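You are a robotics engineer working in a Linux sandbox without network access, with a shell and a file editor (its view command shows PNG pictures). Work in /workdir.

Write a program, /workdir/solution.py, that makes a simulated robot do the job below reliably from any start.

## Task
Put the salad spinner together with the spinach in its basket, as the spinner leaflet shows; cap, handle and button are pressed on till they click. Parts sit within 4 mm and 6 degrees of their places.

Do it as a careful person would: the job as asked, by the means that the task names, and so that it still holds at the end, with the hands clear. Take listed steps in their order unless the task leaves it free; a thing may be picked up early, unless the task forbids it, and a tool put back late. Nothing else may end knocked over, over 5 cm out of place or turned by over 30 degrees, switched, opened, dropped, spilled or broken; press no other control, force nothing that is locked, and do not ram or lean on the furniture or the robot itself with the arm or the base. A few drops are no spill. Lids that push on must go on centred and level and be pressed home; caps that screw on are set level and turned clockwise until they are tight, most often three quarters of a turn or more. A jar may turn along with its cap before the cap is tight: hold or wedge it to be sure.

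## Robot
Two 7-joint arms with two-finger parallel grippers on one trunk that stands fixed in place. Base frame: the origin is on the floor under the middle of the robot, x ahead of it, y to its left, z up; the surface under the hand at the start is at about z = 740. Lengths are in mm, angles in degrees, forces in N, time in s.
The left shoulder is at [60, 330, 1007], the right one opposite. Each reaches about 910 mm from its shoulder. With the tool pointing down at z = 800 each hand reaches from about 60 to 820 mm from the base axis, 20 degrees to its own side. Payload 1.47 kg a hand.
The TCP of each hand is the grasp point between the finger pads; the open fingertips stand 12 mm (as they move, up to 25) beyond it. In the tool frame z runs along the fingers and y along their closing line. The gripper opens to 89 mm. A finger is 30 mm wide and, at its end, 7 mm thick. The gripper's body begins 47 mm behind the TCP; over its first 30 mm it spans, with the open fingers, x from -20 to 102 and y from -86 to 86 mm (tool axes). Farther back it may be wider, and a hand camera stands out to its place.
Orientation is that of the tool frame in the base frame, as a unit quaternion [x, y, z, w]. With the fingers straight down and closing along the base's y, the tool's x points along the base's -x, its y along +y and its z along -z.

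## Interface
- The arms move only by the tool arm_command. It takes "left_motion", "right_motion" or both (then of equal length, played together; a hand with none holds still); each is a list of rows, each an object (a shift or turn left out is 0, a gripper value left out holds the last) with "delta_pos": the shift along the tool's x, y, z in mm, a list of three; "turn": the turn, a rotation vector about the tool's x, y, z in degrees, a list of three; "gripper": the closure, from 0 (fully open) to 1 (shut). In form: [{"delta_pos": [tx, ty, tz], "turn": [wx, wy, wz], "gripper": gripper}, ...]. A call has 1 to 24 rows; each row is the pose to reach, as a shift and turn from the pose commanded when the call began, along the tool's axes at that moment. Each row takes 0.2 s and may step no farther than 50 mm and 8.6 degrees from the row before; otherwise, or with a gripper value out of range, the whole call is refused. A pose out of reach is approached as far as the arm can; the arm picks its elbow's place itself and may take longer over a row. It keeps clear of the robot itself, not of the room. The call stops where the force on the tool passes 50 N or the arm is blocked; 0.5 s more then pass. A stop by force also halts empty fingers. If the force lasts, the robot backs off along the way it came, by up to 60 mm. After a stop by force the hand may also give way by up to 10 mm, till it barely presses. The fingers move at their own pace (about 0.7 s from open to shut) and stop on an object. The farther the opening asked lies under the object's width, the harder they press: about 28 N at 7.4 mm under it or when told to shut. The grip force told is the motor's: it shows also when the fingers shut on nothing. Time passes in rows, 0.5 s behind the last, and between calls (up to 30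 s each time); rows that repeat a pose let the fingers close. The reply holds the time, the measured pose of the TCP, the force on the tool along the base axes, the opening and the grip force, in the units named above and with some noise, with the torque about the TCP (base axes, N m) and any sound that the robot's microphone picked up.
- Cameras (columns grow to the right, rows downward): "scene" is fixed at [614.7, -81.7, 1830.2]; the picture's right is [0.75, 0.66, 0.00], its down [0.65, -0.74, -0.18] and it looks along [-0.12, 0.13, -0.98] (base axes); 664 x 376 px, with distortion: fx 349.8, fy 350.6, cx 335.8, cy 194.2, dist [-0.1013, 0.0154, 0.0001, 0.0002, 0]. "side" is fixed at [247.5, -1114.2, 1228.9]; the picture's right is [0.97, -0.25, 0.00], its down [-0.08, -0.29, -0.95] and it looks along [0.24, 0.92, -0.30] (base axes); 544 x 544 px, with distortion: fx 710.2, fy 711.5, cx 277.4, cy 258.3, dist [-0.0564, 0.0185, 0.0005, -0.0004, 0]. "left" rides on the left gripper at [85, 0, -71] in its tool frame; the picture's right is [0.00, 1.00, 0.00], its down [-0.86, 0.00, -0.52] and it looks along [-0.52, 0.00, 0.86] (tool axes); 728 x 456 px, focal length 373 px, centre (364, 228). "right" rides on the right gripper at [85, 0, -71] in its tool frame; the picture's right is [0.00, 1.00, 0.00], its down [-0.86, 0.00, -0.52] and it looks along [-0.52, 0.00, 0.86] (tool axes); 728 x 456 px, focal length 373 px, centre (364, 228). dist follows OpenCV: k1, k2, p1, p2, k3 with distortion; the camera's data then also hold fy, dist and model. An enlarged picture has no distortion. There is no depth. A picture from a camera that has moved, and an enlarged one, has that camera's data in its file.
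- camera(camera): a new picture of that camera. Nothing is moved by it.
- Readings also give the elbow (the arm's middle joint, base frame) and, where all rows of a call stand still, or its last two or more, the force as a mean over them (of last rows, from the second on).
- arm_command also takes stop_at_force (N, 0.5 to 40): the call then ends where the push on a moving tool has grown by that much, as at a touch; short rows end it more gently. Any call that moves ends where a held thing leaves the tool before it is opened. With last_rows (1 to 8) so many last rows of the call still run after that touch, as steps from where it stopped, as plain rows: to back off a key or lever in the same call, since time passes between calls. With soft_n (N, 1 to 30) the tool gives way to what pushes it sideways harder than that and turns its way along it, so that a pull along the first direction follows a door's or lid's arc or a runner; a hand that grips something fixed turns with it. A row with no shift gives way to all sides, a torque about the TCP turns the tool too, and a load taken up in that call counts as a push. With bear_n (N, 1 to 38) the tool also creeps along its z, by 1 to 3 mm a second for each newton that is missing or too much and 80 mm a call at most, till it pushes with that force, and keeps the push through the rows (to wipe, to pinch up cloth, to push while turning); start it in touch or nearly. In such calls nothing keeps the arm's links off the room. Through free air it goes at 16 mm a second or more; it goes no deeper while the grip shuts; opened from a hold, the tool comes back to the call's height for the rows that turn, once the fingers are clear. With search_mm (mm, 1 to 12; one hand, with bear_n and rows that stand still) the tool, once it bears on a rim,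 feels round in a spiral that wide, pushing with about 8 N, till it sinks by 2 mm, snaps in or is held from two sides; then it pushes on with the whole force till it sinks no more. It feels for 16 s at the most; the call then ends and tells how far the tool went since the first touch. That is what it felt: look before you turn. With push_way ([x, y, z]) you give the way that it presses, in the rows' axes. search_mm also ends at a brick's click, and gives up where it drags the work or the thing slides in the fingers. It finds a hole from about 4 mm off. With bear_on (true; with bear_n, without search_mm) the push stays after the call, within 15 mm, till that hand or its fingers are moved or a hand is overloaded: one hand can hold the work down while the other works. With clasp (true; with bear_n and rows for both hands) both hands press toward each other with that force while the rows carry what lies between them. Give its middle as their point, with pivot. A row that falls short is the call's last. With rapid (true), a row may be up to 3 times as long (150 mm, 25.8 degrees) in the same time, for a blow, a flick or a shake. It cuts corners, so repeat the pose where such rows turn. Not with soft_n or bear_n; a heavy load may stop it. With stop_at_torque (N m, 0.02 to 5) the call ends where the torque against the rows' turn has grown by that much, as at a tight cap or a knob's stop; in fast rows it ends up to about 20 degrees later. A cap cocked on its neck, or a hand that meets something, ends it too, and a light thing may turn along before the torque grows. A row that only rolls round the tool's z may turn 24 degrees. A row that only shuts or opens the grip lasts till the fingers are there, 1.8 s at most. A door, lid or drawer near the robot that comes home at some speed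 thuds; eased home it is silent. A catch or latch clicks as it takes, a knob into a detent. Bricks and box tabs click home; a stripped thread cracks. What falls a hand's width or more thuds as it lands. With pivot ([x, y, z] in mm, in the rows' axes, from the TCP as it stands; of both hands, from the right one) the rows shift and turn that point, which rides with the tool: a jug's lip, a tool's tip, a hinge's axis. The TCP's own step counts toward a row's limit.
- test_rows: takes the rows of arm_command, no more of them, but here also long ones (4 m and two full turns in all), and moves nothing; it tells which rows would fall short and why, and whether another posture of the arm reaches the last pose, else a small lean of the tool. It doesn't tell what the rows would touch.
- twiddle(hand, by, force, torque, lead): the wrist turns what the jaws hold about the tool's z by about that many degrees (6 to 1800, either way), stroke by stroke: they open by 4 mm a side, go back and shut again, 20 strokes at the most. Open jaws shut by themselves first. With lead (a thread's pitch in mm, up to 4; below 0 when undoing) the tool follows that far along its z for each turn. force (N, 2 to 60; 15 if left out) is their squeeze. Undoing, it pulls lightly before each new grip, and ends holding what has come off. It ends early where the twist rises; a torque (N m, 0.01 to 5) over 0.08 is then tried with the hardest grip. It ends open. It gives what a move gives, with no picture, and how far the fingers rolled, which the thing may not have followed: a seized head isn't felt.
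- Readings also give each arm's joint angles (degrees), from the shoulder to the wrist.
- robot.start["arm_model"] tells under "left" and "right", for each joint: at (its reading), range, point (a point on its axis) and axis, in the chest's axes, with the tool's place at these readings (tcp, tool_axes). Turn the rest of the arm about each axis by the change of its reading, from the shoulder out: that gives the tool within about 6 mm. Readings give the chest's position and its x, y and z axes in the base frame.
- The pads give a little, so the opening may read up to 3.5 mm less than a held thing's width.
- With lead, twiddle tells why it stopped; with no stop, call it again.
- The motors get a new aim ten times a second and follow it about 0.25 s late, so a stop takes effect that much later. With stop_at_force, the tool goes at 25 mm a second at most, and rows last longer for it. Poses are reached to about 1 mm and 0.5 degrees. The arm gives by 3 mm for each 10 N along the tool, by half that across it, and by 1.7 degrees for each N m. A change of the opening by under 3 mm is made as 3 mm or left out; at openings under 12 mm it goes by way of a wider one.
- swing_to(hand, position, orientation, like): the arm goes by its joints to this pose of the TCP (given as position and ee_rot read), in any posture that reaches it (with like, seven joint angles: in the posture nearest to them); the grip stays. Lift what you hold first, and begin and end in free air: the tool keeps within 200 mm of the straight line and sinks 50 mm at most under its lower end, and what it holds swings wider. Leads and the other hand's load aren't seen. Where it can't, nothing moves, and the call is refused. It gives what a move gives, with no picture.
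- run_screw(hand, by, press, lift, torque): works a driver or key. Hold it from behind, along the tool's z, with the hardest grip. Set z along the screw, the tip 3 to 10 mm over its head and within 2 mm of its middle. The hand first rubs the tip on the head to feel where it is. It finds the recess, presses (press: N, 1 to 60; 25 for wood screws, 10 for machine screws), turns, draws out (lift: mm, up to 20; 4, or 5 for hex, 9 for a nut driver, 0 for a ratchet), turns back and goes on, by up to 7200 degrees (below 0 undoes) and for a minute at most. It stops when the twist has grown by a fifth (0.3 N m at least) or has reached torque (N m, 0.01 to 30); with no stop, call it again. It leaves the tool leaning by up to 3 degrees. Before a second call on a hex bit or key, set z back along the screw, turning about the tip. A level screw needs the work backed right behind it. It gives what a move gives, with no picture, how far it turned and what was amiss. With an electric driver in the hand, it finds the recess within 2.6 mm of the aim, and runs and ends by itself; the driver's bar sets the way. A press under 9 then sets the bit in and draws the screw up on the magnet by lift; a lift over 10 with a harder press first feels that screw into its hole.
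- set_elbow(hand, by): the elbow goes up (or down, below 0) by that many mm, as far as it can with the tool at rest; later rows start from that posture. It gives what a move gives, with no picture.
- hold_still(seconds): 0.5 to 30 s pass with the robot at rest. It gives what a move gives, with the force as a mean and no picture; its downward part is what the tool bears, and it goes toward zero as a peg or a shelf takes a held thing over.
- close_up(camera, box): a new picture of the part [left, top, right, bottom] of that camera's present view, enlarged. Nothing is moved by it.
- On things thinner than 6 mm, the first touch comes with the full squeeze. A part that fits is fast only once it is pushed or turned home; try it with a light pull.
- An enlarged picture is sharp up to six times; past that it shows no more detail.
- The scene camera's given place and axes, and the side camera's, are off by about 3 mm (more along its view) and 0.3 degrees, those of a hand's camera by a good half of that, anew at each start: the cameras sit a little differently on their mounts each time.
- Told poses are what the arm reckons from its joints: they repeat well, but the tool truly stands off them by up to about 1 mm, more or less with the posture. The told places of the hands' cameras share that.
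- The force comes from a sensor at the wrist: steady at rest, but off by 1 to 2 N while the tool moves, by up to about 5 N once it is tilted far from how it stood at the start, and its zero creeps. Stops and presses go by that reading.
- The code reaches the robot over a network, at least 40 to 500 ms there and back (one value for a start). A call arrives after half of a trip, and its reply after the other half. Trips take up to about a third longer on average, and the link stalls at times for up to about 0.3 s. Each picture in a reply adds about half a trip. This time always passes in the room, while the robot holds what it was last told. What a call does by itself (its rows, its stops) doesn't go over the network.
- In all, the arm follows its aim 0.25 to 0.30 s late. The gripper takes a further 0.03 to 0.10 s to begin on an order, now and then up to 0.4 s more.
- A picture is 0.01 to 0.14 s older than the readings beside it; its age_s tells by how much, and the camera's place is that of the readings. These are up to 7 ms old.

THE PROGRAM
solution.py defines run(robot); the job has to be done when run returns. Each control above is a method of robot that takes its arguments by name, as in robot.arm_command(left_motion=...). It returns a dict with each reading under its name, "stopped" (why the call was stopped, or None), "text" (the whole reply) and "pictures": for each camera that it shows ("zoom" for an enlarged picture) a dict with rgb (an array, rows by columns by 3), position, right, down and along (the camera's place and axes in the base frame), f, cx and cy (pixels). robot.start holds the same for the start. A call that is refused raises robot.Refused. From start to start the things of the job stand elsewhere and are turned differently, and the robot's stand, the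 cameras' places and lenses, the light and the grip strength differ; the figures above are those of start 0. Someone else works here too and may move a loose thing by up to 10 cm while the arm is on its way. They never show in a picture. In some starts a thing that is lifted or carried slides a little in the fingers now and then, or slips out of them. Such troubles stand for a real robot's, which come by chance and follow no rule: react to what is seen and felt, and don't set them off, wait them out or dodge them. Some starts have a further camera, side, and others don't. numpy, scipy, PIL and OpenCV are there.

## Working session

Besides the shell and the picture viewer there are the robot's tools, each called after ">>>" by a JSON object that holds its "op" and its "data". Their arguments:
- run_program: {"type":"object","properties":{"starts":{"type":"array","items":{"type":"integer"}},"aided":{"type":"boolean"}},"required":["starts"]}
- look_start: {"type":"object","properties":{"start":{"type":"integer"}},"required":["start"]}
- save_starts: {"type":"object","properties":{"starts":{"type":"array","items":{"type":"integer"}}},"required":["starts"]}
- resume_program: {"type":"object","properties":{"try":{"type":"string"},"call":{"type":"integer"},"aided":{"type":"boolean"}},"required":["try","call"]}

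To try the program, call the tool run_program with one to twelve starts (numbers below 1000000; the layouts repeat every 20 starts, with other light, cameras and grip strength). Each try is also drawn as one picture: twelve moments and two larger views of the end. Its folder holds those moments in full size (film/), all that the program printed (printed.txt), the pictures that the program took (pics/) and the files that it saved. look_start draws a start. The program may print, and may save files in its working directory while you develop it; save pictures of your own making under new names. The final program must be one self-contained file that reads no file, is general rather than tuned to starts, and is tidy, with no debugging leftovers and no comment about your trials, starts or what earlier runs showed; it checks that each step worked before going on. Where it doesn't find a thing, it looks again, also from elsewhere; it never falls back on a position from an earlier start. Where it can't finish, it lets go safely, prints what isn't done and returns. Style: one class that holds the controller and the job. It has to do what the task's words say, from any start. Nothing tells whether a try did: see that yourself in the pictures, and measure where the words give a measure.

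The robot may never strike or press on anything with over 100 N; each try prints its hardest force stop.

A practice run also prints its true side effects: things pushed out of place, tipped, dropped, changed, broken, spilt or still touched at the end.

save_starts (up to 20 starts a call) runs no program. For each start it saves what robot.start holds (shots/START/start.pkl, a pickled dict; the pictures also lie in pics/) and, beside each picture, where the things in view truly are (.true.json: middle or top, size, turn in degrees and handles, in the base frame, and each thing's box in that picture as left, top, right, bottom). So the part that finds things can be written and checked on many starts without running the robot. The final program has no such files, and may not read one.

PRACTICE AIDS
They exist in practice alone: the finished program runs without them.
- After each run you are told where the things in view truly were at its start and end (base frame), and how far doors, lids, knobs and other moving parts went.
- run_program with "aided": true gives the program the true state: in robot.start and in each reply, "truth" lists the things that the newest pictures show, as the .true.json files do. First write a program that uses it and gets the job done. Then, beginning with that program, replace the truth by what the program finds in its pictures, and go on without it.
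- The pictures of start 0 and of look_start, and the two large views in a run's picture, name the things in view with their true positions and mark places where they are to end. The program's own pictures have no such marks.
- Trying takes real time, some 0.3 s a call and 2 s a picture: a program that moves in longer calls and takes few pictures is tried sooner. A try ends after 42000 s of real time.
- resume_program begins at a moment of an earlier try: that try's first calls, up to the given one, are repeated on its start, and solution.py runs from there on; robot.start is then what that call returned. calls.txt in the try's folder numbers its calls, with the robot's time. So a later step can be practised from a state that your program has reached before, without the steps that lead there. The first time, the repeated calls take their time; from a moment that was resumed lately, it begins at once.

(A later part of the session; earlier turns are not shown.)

View /workdir/m_scene0.png

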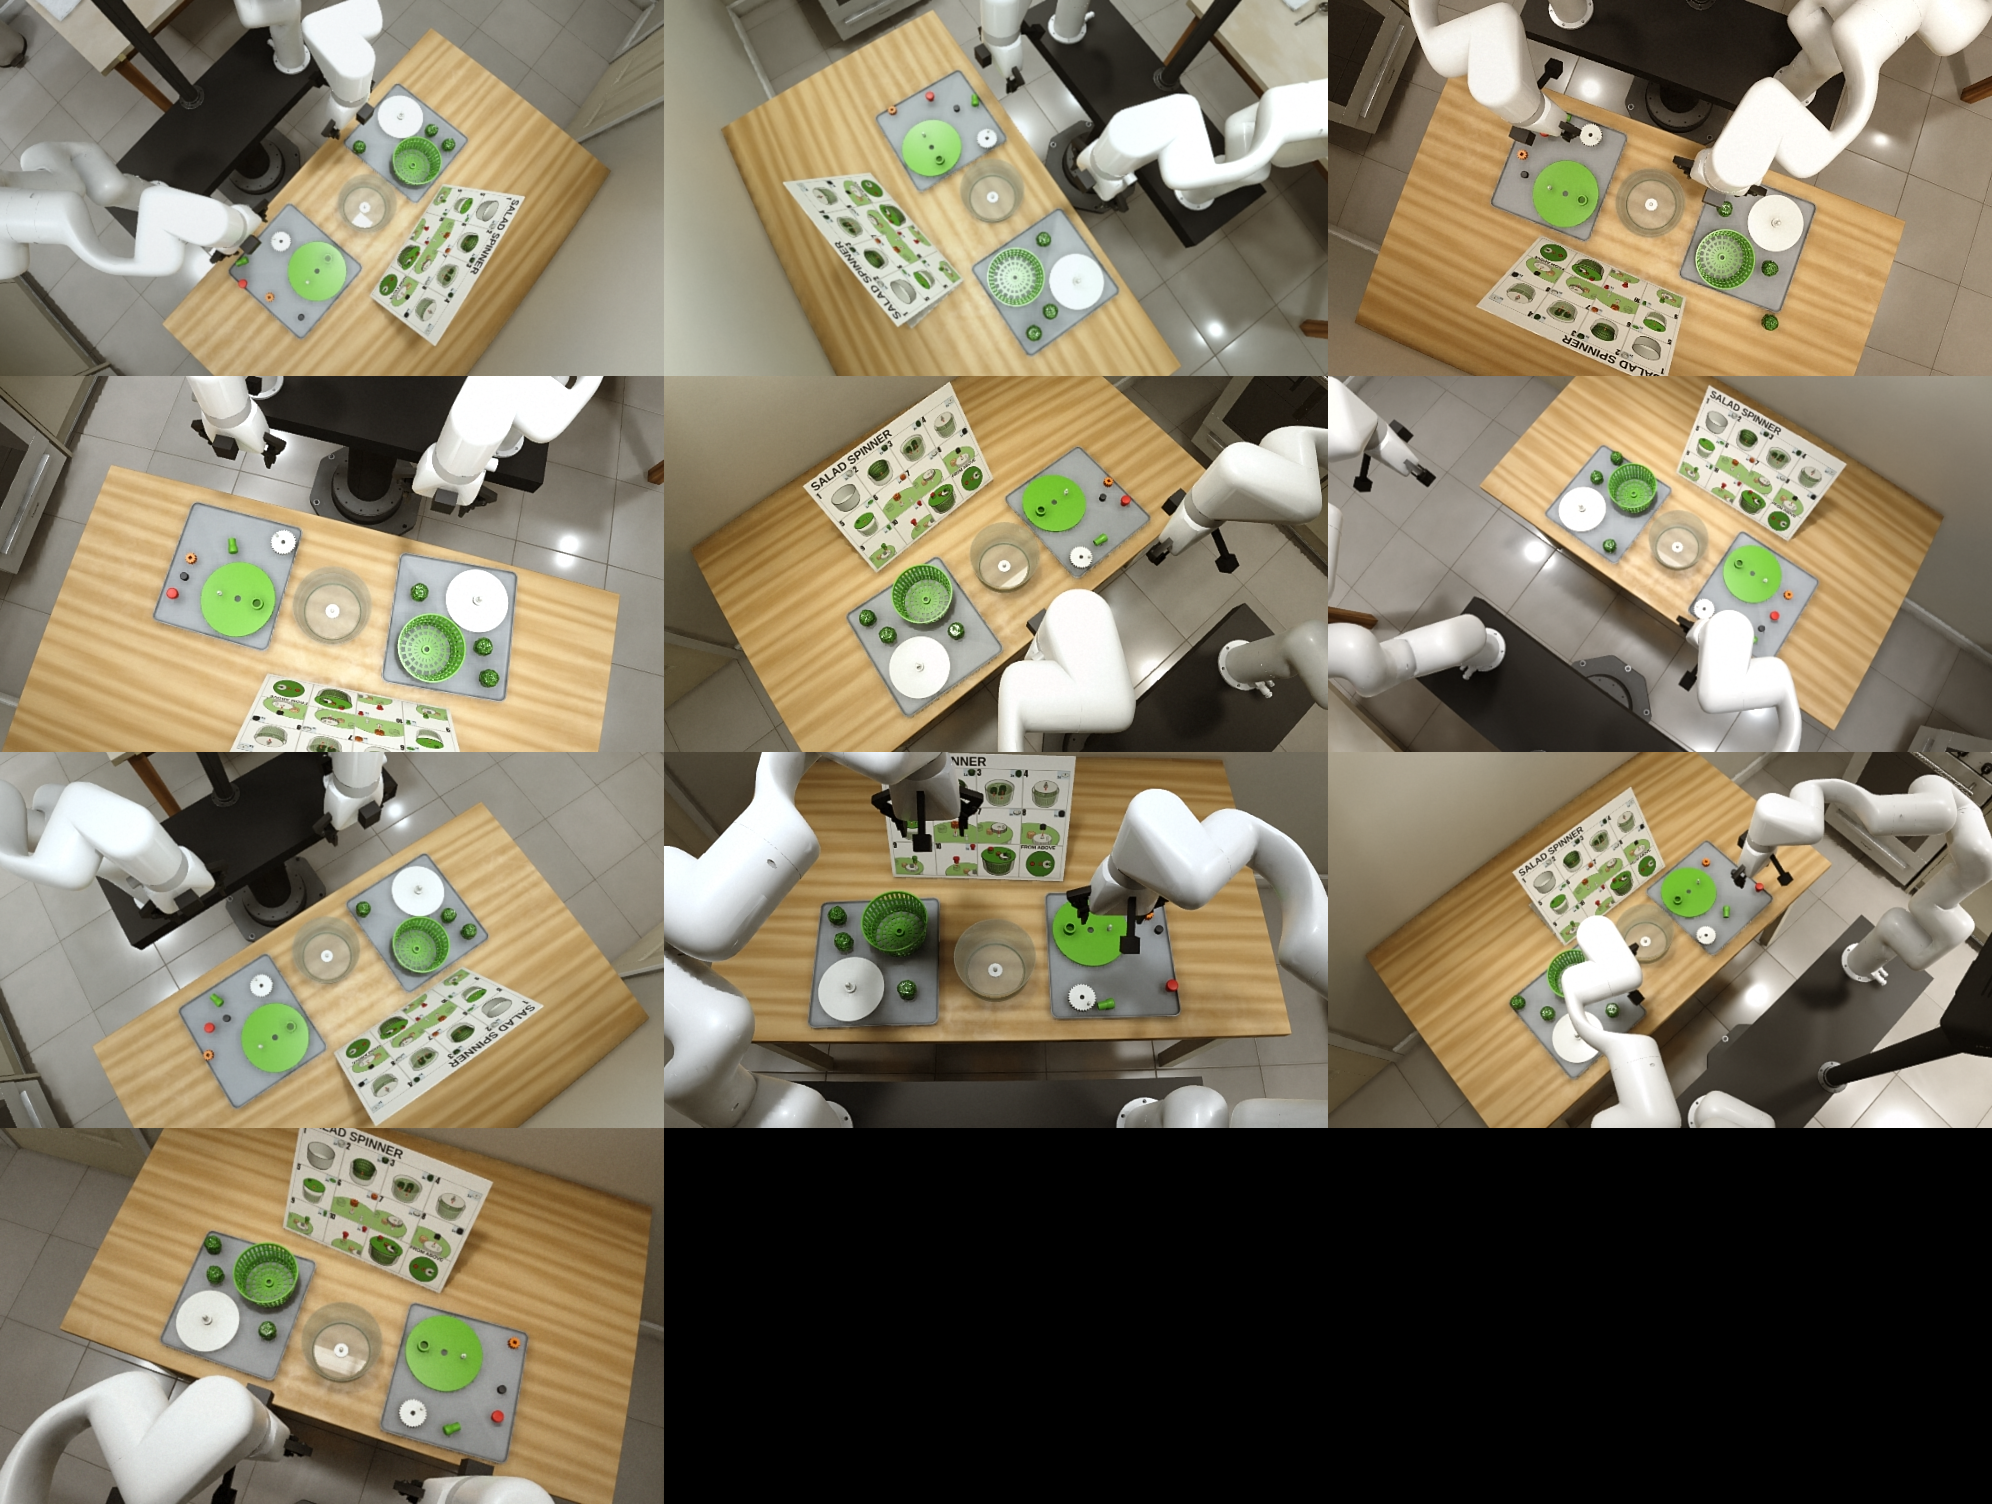

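View /workdir/m_side0.png

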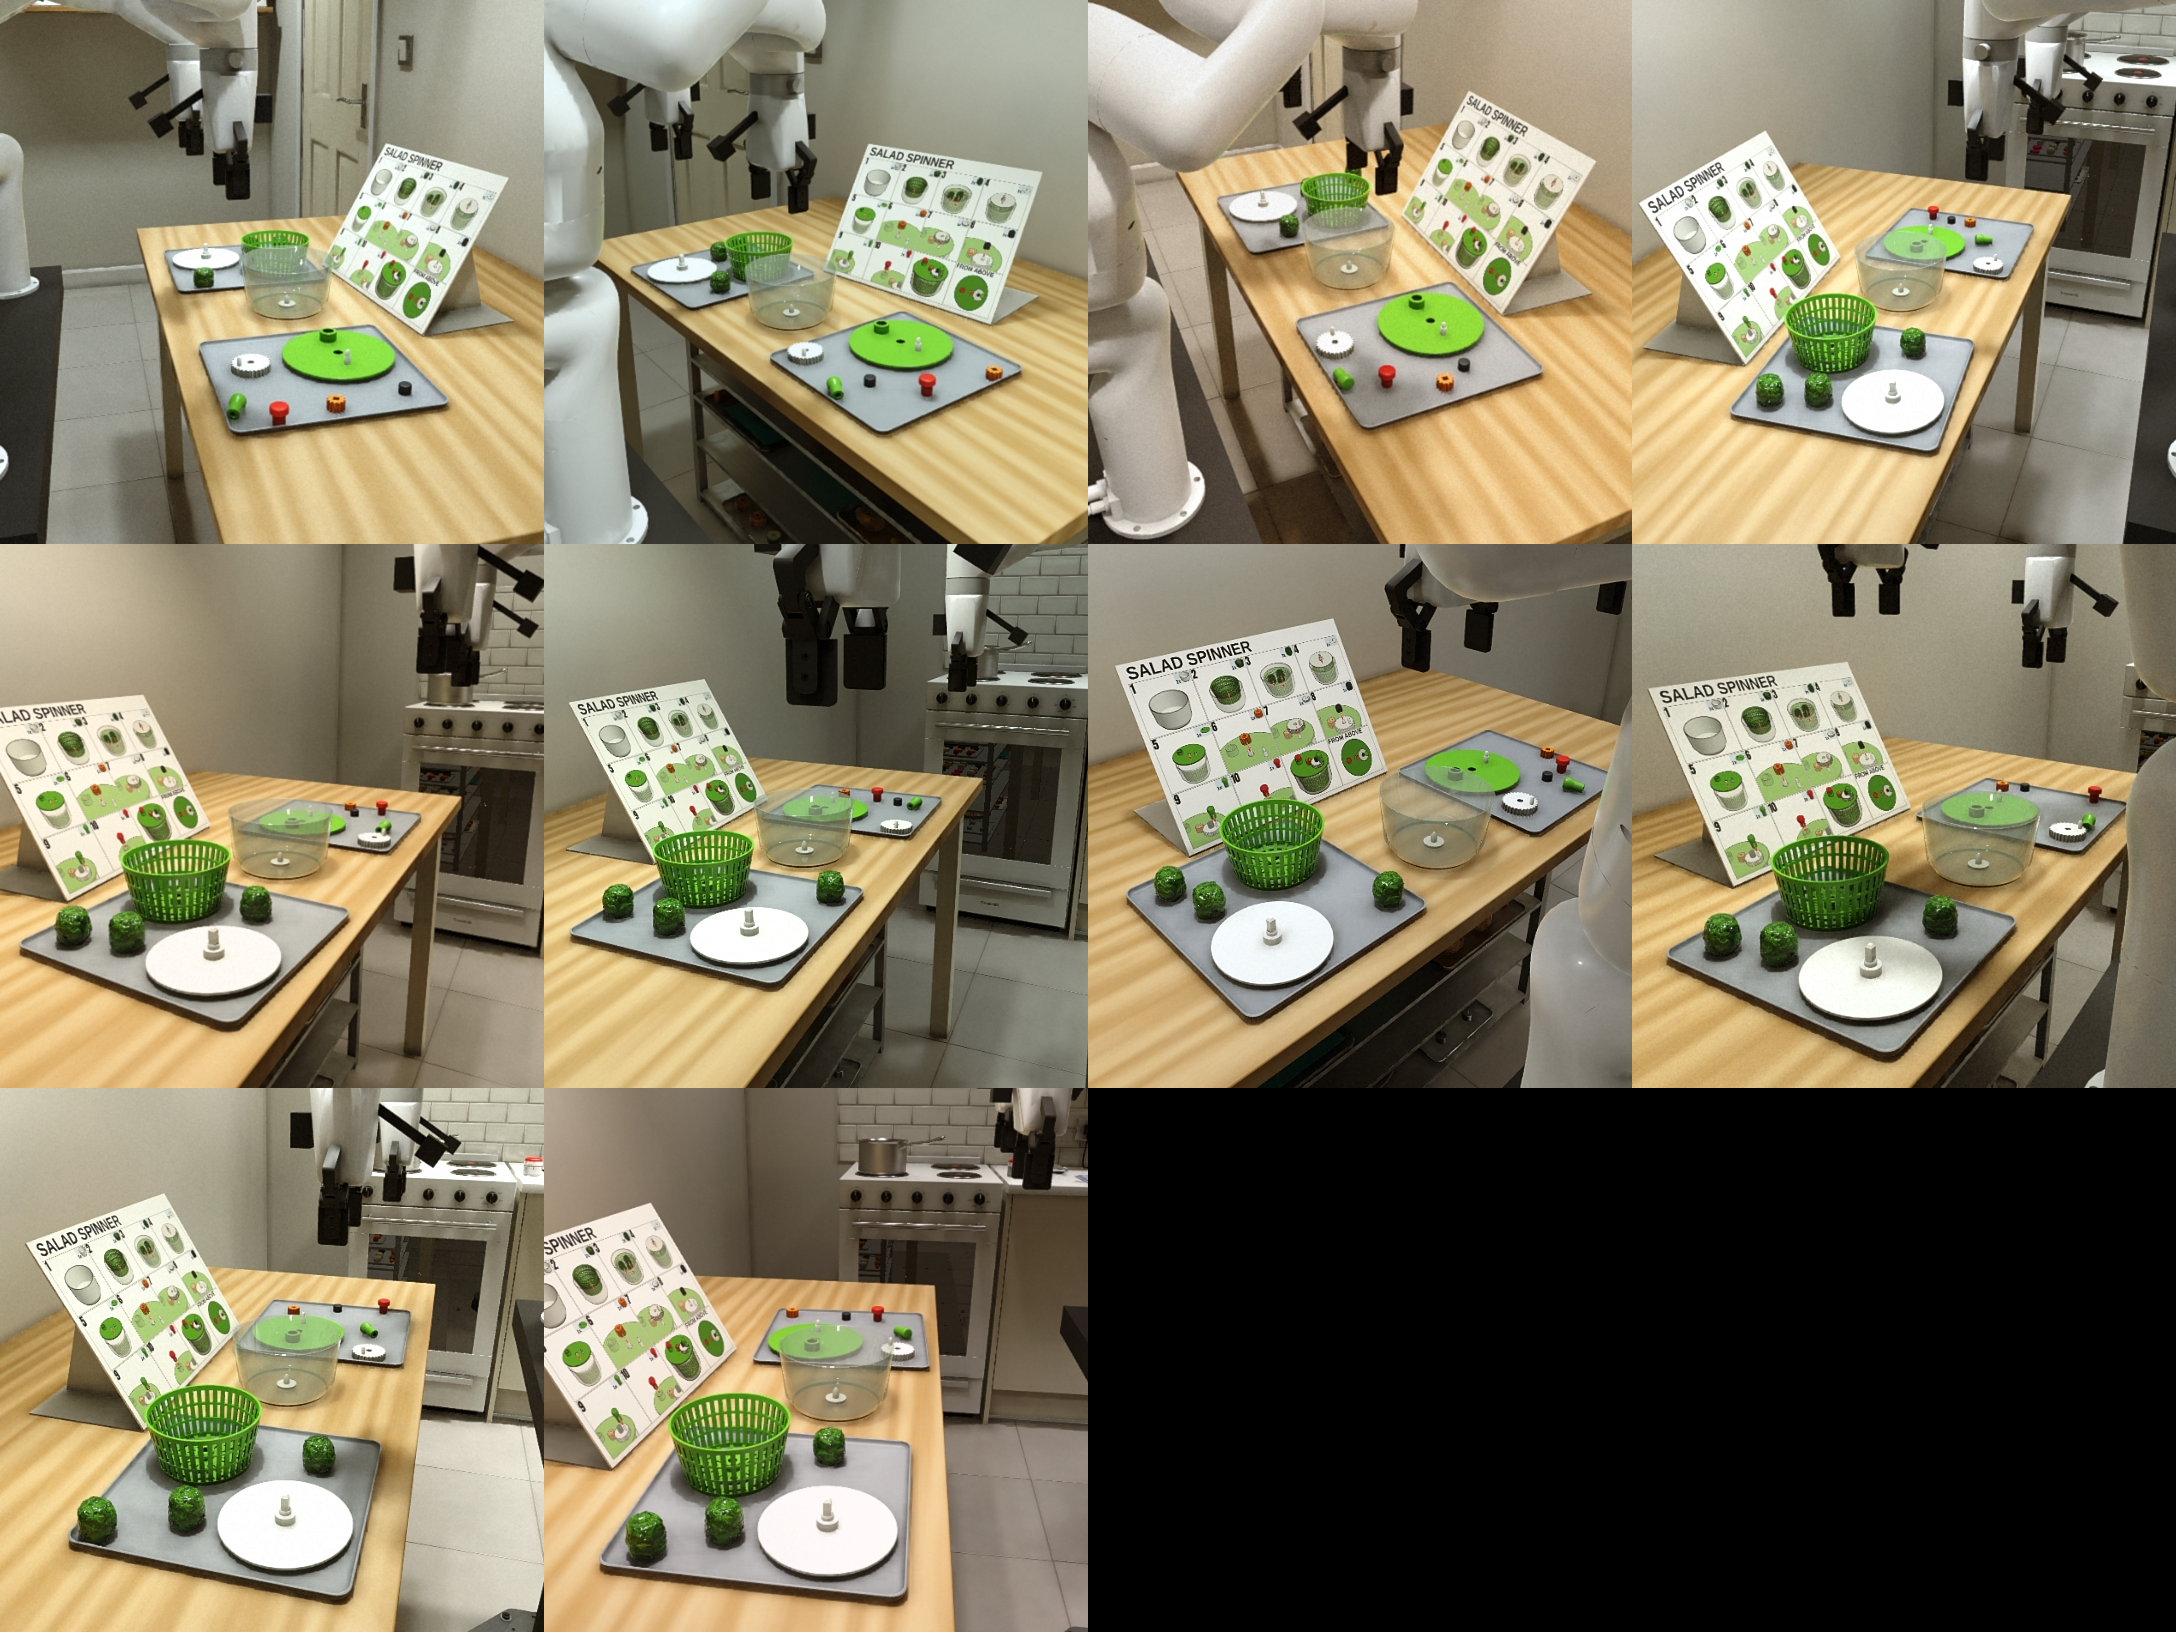

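```bash
cd /workdir; cat > lib_explore.py <<'E'
import numpy as np, cv2, pickle
from scipy.spatial.transform import Rotation as Rot
DOWN=np.diag([-1.,1.,-1.])
def Rz(a): return Rot.from_euler('z',a,degrees=True).as_matrix()
def Ry(a): return Rot.from_euler('y',a,degrees=True).as_matrix()
def Rx(a): return Rot.from_euler('x',a,degrees=True).as_matrix()
class X:
    def __init__(s,robot):
        s.r=robot; s.last=robot.start; s.n=0
    def pose(s,h):
        return np.array(s.last[h+'_position'],float),Rot.from_quat(s.last[h+'_ee_rot']).as_matrix()
    def move(s,h,p,R=None,g=None,step=40,astep=8,**kw):
        for it in range(5):
            p0,R0=s.pose(h)
            if R is None: R=R0
            d=R0.T@(np.array(p,float)-p0); w=Rot.from_matrix(R0.T@R).as_rotvec(degrees=True)
            n=max(1,int(np.ceil(max(np.linalg.norm(d)/step,np.linalg.norm(w)/astep))))
            rows=[dict(delta_pos=(d*i/n).tolist(),turn=(w*i/n).tolist()) for i in range(1,min(n,24)+1)]
            if g is not None:
                for r in rows: r['gripper']=g
            s.last=s.r.arm_command(**{h+'_motion':rows},**kw)
            print('move',h,np.round(p,1),'->',s.last[h+'_position'],s.last['stopped'],s.last[h+'_contact_force'],s.last[h+'_opening'])
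            if n<=24 or s.last['stopped']: break
        return s.last
    def grip(s,h,g):
        s.last=s.r.arm_command(**{h+'_motion':[dict(gripper=g)]})
        print('grip',h,g,s.last[h+'_opening'],s.last[h+'_grip_force'],s.last[h+'_contact_force'])
    def save(s,pic,name):
        cv2.imwrite(name+'.png',pic['rgb'][:,:,::-1]); pickle.dump(pic,open(name+'.pkl','wb'))
    def cam(s,c,name):
        r=s.r.camera(camera=c); s.save(r['pictures'][c],name); return r['pictures'][c]
    def zoom(s,c,box,name):
        r=s.r.close_up(camera=c,box=[int(b) for b in box]); s.save(r['pictures']['zoom'],name); return r['pictures']['zoom']
    def campose(s,target,dist,R):
        # tcp position such that hand camera looks at target from dist
        cp=np.array([85,0,-71.]); al=np.array([-0.515,0,0.857])
        return np.array(target,float)-R@(cp+al*dist)
E
cp lib_explore.py solution.py; cat >> solution.py <<'E'
def run(robot):
    x=X(robot)
    print(robot.start.get('truth'))
    R=Ry(-25)@DOWN
    x.move('right',[400,-300,1040])
    r=x.move('left',[560,50,1040],R)
    print(r['text']); print(r.keys(), r['pictures'].keys())
    x.cam('left','leaf')
    for i,b in enumerate([[130,60,370,260],[360,60,600,260],[130,220,370,420],[360,220,600,420]]):
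        x.zoom('left',b,f'leaf{i}')
E
```

```text
(no output)
```

>>> {"op": "run_program", "data": {"starts": [0], "aided": true}}

```text
start 0: the program ran to its end; ended at 6 s after 7 calls; force stops 0; side effects: none; picture: runs/002_start0/film.png
truly, at the start (base frame, mm): spinner bowl middle [584.0, 96.0, 788.0], turned -92.0 degrees; spinner basket middle [614.0, 298.0, 780.0], turned -90.0 degrees; bunch of fresh spinach middle [659.0, 424.0, 764.0], turned 21.0 degrees; bunch of fresh spinach middle [588.0, 425.0, 764.0], turned -30.0 degrees; bunch of fresh spinach middle [449.0, 229.0, 764.0], turned -46.0 degrees; drive disc middle [480.0, 402.0, 765.0], turned -90.0 degrees; spinner lid middle [601.0, -148.0, 760.0], turned -90.0 degrees; small gear middle [545.0, -300.0, 752.0], turned 61.0 degrees; crank wheel middle [459.0, -154.0, 757.0], turned -159.0 degrees; axle cap middle [655.0, -282.0, 751.0], turned 177.0 degrees; crank handle middle [411.0, -278.0, 755.0], turned -115.0 degrees; brake button middle [459.0, -322.0, 759.0], turned 1.0 degrees; grey tray middle [548.0, -190.0, 745.0], turned -90.0 degrees; grey tray middle [548.0, 350.0, 745.0], turned -90.0 degrees
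truly, at the end (base frame, mm): spinner bowl middle [584.0, 96.0, 788.0], turned -92.0 degrees; spinner basket middle [614.0, 298.0, 780.0], turned -90.0 degrees; bunch of fresh spinach middle [659.0, 424.0, 764.0], turned 21.0 degrees; bunch of fresh spinach middle [588.0, 425.0, 764.0], turned -30.0 degrees; bunch of fresh spinach middle [449.0, 229.0, 764.0], turned -46.0 degrees; drive disc middle [480.0, 402.0, 765.0], turned -90.0 degrees; spinner lid middle [601.0, -148.0, 760.0], turned -90.0 degrees; small gear middle [545.0, -300.0, 752.0], turned 61.0 degrees; crank wheel middle [459.0, -154.0, 757.0], turned -159.0 degrees; axle cap middle [655.0, -282.0, 751.0], turned 177.0 degrees; crank handle middle [411.0, -278.0, 755.0], turned -115.0 degrees; brake button middle [459.0, -322.0, 759.0], turned 1.0 degrees; grey tray middle [548.0, -190.0, 745.0], turned -90.0 degrees; spinner leaflet middle [843.0, 119.0, 873.0], turned -84.0 degrees; grey tray middle [548.0, 350.0, 745.0], turned -90.0 degrees
spinner lid', 'centre': [601.0, -148.0, 760.0], 'size': [178.0, 174.0, 33.0], 'yaw': -90.0, 'tilt': 0, 'foot_top_z': [744.0, 777.0]}, {'name': 'small gear', 'centre': [545.0, -300.0, 752.0], 'size': [23.0, 23.0, 16.0], 'yaw': 61.0, 'tilt': 0, 'foot_top_z': [744.0, 760.0]}, {'name': 'crank wheel', 'centre': [459.0, -154.0, 757.0], 'size': [58.0, 58.0, 27.0], 'yaw': -159.0, 'tilt': 0, 'foot_top_z': [744.0, 771.0]}, {'name': 'axle cap', 'centre': [655.0, -282.0, 751.0], 'size': [19.0, 19.0, 15.0], 'yaw': 177.0, 'tilt': 0, 'foot_top_z': [744.0, 759.0]}, {'name': 'crank handle', 'centre': [411.0, -278.0, 755.0], 'size': [23.0, 23.0, 36.0], 'yaw': -115.0, 'tilt': 84, 'foot_top_z': [742.0, 768.0]}, {'name': 'brake button', 'centre': [459.0, -322.0, 759.0], 'size':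 [26.0, 26.0, 30.0], 'yaw': 1.0, 'tilt': 0, 'foot_top_z': [744.0, 774.0]}, {'name': 'grey tray', 'centre': [548.0, -190.0, 745.0], 'size': [290.0, 310.0, 11.0], 'yaw': -90.0, 'tilt': 0, 'foot_top_z': [740.0, 751.0]}, {'name': 'grey tray', 'centre': [548.0, 350.0, 745.0], 'size': [290.0, 310.0, 11.0], 'yaw': -90.0, 'tilt': 0, 'foot_top_z': [740.0, 751.0]}]
move right [ 400 -300 1040] -> [399.5, -299.4, 1040.2] None [-0.2, 0.4, 0.1] 88.8
move left [ 560   50 1040] -> [560.7, 50.7, 1041.1] None [0.9, 0.8, 1.6] 88.8
time: 4.0
left_position: [560.7, 50.7, 1041.1]
left_ee_rot: [0.0, 0.976, -0.001, 0.217]
left_contact_force: [0.9, 0.8, 1.6]
left_ft_torque: [-0.12, 0.21, -0.04]
left_opening: 88.8
left_grip_force: 0.0
left_joint angles: [41.4, 2.8, -8.3, 109.2, -17.5, 47.9, -137.3]
left_elbow: [114.9, 292.1, 1297.2]
right_position: [399.8, -299.8, 1040.4]
right_ee_rot: [-0.001, 1.0, 0.0, 0.001]
right_contact_force: [-0.1, 0.4, -0.3]
right_ft_torque: [-0.07, -0.02, 0.0]
right_opening: 88.8
right_grip_force: 0.0
right_joint angles: [68.5, -43.9, -45.4, 128.6, -29.7, 86.0, -145.5]
right_elbow: [30.1, -507.9, 1244.0]
left joints allow a turn about the tool's z of: [30.0, -310.0]
chest position: [0.1, -0.1, 1006.9]
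chest axes: [[1.0, 0.0, 0.0], [0.0, 1.0, 0.0], [0.0, 0.0, 1.0]]
dict_keys(['stopped', 'text', 'time', 'left_position', 'left_ee_rot', 'left_contact_force', 'left_ft_torque', 'left_opening', 'left_grip_force', 'left_joint angles', 'left_elbow', 'right_position', 'right_ee_rot', 'right_contact_force', 'right_ft_torque', 'right_opening', 'right_grip_force', 'right_joint angles', 'right_elbow', "left joints allow a turn about the tool's z of", 'chest position', 'chest axes', 'truth', 'pictures']) dict_keys([])
```

```bash
cd /workdir; ls -R runs/002_start0; cat runs/002_start0/calls.txt
```

```text
runs/002_start0:
calls.txt
film
film.png
leaf.pkl
leaf.png
leaf0.pkl
leaf0.png
leaf1.pkl
leaf1.png
leaf2.pkl
leaf2.png
leaf3.pkl
leaf3.png
pics
printed.txt
solution.py

runs/002_start0/film:
00_0s.png
01_0s.png
02_0s.png
03_5s.png
04_5s.png
05_5s.png
06_5s.png
07_5s.png
08_5s.png
09_6s.png
10_6s.png
11_6s.png

runs/002_start0/pics:
000_left.json
000_left.png
000_right.json
000_right.png
000_scene.json
000_scene.png
000_side.json
000_side.png
003_left.json
003_left.png
004_zoom.json
004_zoom.png
005_zoom.json
005_zoom.png
007_zoom.json
007_zoom.png
008_zoom.json
008_zoom.png
1 1.5 s arm_command
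2 4.0 s arm_command
3 4.3 s camera
4 4.7 s close_up
5 5.1 s close_up
6 5.4 s close_up
7 5.8 s close_up
```

View /workdir/runs/002_start0/film.png

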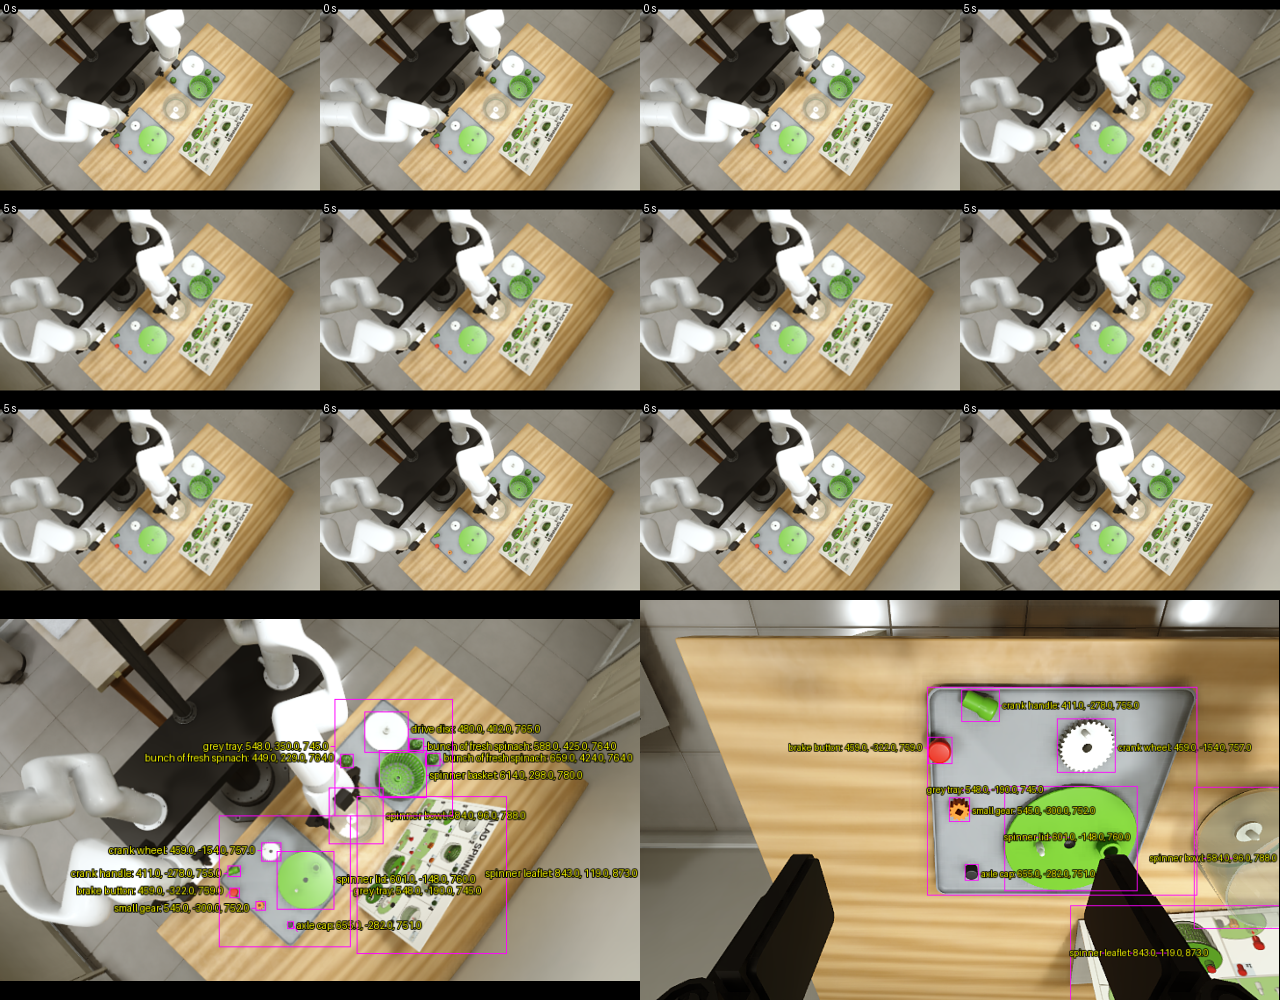

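```bash
cd /workdir/runs/002_start0; python3 -c "
from PIL import Image
im=Image.open('leaf.png').rotate(180); print(im.size); im.save('/workdir/v.png')
ims=[Image.open(f'leaf{i}.png').rotate(180) for i in (3,2,1,0)]; print([i.size for i in ims])
w,h=ims[0].size
W=Image.new('RGB',(2*w,2*h))
for i,m in enumerate(ims): W.paste(m,((i%2)*w,(i//2)*h))
W.save('/workdir/v2.png')
"; cat pics/004_zoom.json
```

```text
(728, 456)
[(728, 456), (728, 456), (728, 456), (728, 456)]
{"position": [454.1, 50.1, 1069.7], "right": [0.0003, 1.0, -0.0034], "down": [0.557, 0.0028, 0.8305], "along": [0.8305, -0.0021, -0.557], "f": 851.3, "cx": 623.9, "cy": 383.0, "age_s": 0.108}
```

View /workdir/v.png

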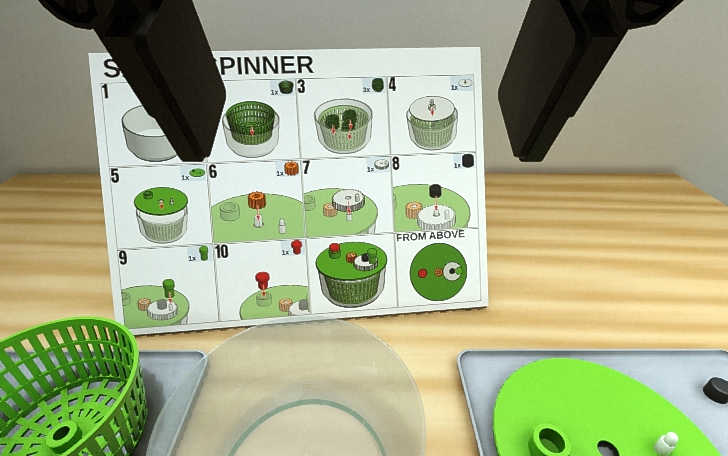

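View /workdir/v2.png

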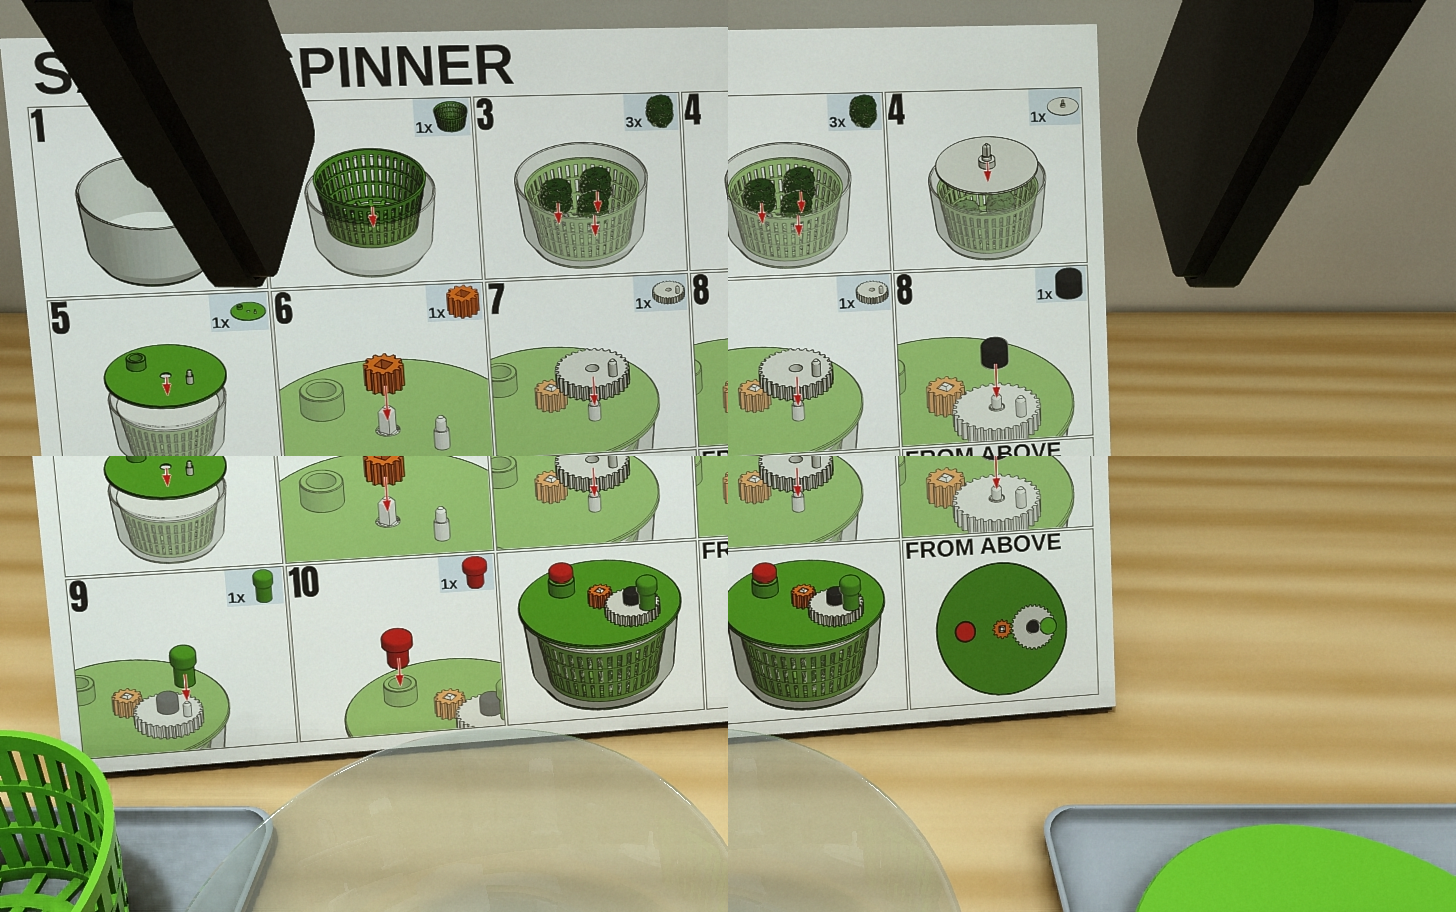

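```bash
cd /workdir; cat >> lib_explore.py <<'E'
def proj(pic,P):
    d=np.asarray(P,float)-np.array(pic['position'])
    z=d@np.array(pic['along'])
    return np.stack([pic['cx']+pic['f']*(d@np.array(pic['right']))/z,pic['cy']+pic['f']*(d@np.array(pic['down']))/z],-1)
def zoom_at(x,h,P,halfw,name):
    p,R=x.pose(h)
    pic=dict(position=p+R@np.array([85,0,-71.]),right=R[:,1],down=R@np.array([-.857,0,-.515]),along=R@np.array([-.515,0,.857]),f=373.4,cx=364,cy=228)
    u,v=proj(pic,P); z=(np.array(P)-pic['position'])@pic['along']
    w=max(halfw*373.4/z,60.7); hh=w*456/728
    u=np.clip(u,w,728-w); v=np.clip(v,hh,456-hh)
    return x.zoom(h,[round(u-w),round(v-hh),round(u+w),round(v+hh)],name)
E
cp lib_explore.py solution.py; cat >> solution.py <<'E'
def run(robot):
    x=X(robot)
    T={t['name']:np.array(t['centre']) for t in robot.start['truth']}
    R=Ry(-25)@DOWN
    x.move('right',[400,-300,1040])
    r=x.move('left',[560,50,1040],R)
    for i,(u,v) in enumerate([(438,272),(352,275),(256,205),(348,205),(435,205),(165,290),(263,290),(161,210),(432,120)]):
        u,v=728-u,456-v
        x.zoom('left',[u-70,v-44,u+70,v+44],f'leaf{i}')
    x.move('left',[420,200,1040],DOWN)
    # top views
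    Rt=Ry(31)@DOWN
    for nm,h in [('spinner bowl','left'),('spinner basket','left'),('drive disc','left'),('spinner lid','right'),('crank wheel','right'),('small gear','right'),('axle cap','right'),('brake button','right'),('crank handle','right')]:
        P=T[nm]; k=nm.split()[1]
        if nm=='spinner lid': x.move('left',[400,330,1040],DOWN)
        big=nm.startswith('spinner') or 'disc' in nm
        x.move(h,x.campose(P,290 if big else 220,Rt),Rt)
        zoom_at(x,h,P,170 if big else 50 if 'wheel' in nm else 30,k+'_top')
        if big: zoom_at(x,h,P,45,k+'_top2')
        p=x.campose(P,290 if big else 230,R)
        x.move(h,p,R)
        zoom_at(x,h,P,140 if big else 50 if 'wheel' in nm else 30,k+'_obl')
        if big: zoom_at(x,h,P,60,k+'_obl2')
E
```

```text
(no output)
```

>>> {"op": "run_program", "data": {"starts": [0], "aided": true}}

```text
start 0: the program ran to its end; ended at 64 s after 57 calls; force stops 0; side effects: none; picture: runs/003_start0/film.png
truly, at the start (base frame, mm): spinner bowl middle [584.0, 96.0, 788.0], turned -92.0 degrees; spinner basket middle [614.0, 298.0, 780.0], turned -90.0 degrees; bunch of fresh spinach middle [659.0, 424.0, 764.0], turned 21.0 degrees; bunch of fresh spinach middle [588.0, 425.0, 764.0], turned -30.0 degrees; bunch of fresh spinach middle [449.0, 229.0, 764.0], turned -46.0 degrees; drive disc middle [480.0, 402.0, 765.0], turned -90.0 degrees; spinner lid middle [601.0, -148.0, 760.0], turned -90.0 degrees; small gear middle [545.0, -300.0, 752.0], turned 61.0 degrees; crank wheel middle [459.0, -154.0, 757.0], turned -159.0 degrees; axle cap middle [655.0, -282.0, 751.0], turned 177.0 degrees; crank handle middle [411.0, -278.0, 755.0], turned -115.0 degrees; brake button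 middle [459.0, -322.0, 759.0], turned 1.0 degrees; grey tray middle [548.0, -190.0, 745.0], turned -90.0 degrees; grey tray middle [548.0, 350.0, 745.0], turned -90.0 degrees
truly, at the end (base frame, mm): spinner bowl middle [584.0, 96.0, 788.0], turned -92.0 degrees; spinner basket middle [614.0, 298.0, 780.0], turned -90.0 degrees; bunch of fresh spinach middle [659.0, 424.0, 764.0], turned 21.0 degrees; bunch of fresh spinach middle [588.0, 425.0, 764.0], turned -30.0 degrees; bunch of fresh spinach middle [449.0, 229.0, 764.0], turned -46.0 degrees; drive disc middle [480.0, 402.0, 765.0], turned -90.0 degrees; spinner lid middle [601.0, -148.0, 760.0], turned -90.0 degrees; small gear middle [545.0, -300.0, 752.0], turned 61.0 degrees; crank wheel middle [459.0, -154.0, 757.0], turned -159.0 degrees; axle cap middle [655.0, -282.0, 751.0], turned 177.0 degrees; crank handle middle [411.0, -278.0, 755.0], turned -115.0 degrees; brake button middle [459.0, -322.0, 759.0], turned 1.0 degrees; grey tray middle [548.0, -190.0, 745.0], turned -90.0 degrees; grey tray middle [548.0, 350.0, 745.0], turned -90.0 degrees
move right [ 400 -300 1040] -> [399.0, -299.6, 1040.4] None [-0.2, 0.5, -0.2] 88.8
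move left [ 560   50 1040] -> [559.7, 49.3, 1040.9] None [0.6, 1.0, 1.9] 88.8
move left [ 420  200 1040] -> [419.5, 199.9, 1039.3] None [0.3, -0.2, -0.1] 88.8
move left [620.3  96.  973.3] -> [590.3, 112.1, 981.8] None [-0.4, -0.5, -1.0] 88.8
move left [450.7  96.  921.7] -> [450.5, 95.2, 922.5] None [0.6, 0.9, 1.7] 88.8
move left [650.3 298.  965.3] -> [631.5, 282.6, 960.7] None [0.0, -0.8, -1.4] 88.8
move left [480.7 298.  913.7] -> [479.5, 297.5, 913.8] None [0.7, 1.2, 1.8] 88.8
move left [516.3 402.  950.3] -> [516.7, 401.9, 949.8] None [0.0, -0.9, -1.5] 88.8
move left [346.7 402.  898.7] -> [347.6, 401.5, 899.3] None [0.4, 1.0, 1.4] 88.8
move left [ 400  330 1040] -> [400.3, 329.8, 1040.0] None [0.2, -0.3, -0.3] 88.8
move right [ 637.3 -148.   945.3] -> [607.5, -167.5, 955.9] None [-0.1, 0.2, 0.0] 88.8
move right [ 467.7 -148.   893.7] -> [467.4, -148.0, 894.8] None [0.2, 0.3, -0.2] 88.8
move right [ 495.3 -154.   872.3] -> [495.1, -153.4, 872.5] None [0.0, 0.2, -0.5] 88.8
move right [ 375.4 -154.   857.2] -> [375.1, -154.9, 856.7] None [0.1, 0.3, -0.2] 88.8
move right [ 581.3 -300.   867.3] -> [581.3, -299.7, 867.9] None [-0.3, -0.2, -0.4] 88.8
move right [ 461.4 -300.   852.2] -> [461.3, -299.6, 852.5] None [-0.7, 0.4, 0.0] 88.8
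move right [ 691.3 -282.   866.3] -> [662.9, -285.4, 864.9] None [-0.2, 0.0, -0.1] 88.8
move right [ 571.4 -282.   851.2] -> [571.2, -282.0, 850.7] None [0.0, 0.1, -0.7] 88.8
move right [ 495.3 -322.   874.3] -> [495.5, -321.9, 875.3] None [0.0, -0.3, -0.2] 88.8
move right [ 375.4 -322.   859.2] -> [375.4, -322.0, 858.6] None [0.0, 0.0, -0.1] 88.8
move right [ 447.3 -278.   870.3] -> [447.9, -277.7, 870.5] None [0.0, 0.1, -0.3] 88.8
move right [ 327.4 -278.   855.2] -> [327.1, -278.8, 854.8] None [0.1, 0.1, -0.2] 88.8
```

```bash
cd /workdir; cat > mont.py <<'E'
import sys
from PIL import Image, ImageDraw
def mont(files,out,cols=3,rot=0,scale=1.0):
    ims=[Image.open(f).convert('RGB').rotate(rot) for f in files]
    w=int(max(i.size[0] for i in ims)*scale); h=int(max(i.size[1] for i in ims)*scale)
    W=Image.new('RGB',(cols*w,((len(ims)+cols-1)//cols)*h))
    for i,m in enumerate(ims):
        m=m.resize((int(m.size[0]*scale),int(m.size[1]*scale)),Image.LANCZOS) if scale!=1 else m
        ImageDraw.Draw(m).text((3,3),'/'.join(files[i].split('/')[-2:]),fill=(255,0,255))
        W.paste(m,((i%cols)*w,(i//cols)*h))
    W.save(out)
if __name__=='__main__':
    mont(sys.argv[5:],sys.argv[1],int(sys.argv[2]),int(sys.argv[3]),float(sys.argv[4]))
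E
D=runs/003_start0; python3 mont.py v.png 3 180 0.9 $D/leaf?.png;  python3 mont.py v2.png 2 180 1 $D/{bowl,basket}_{top,top2,obl,obl2}.png; python3 mont.py v3.png 2 180 1 $D/{disc,lid}_{top,top2,obl,obl2}.png; python3 mont.py v4.png 3 180 0.9 $D/{wheel,gear,cap,button,handle}_{top,obl}.png
```

```text
(no output)
```

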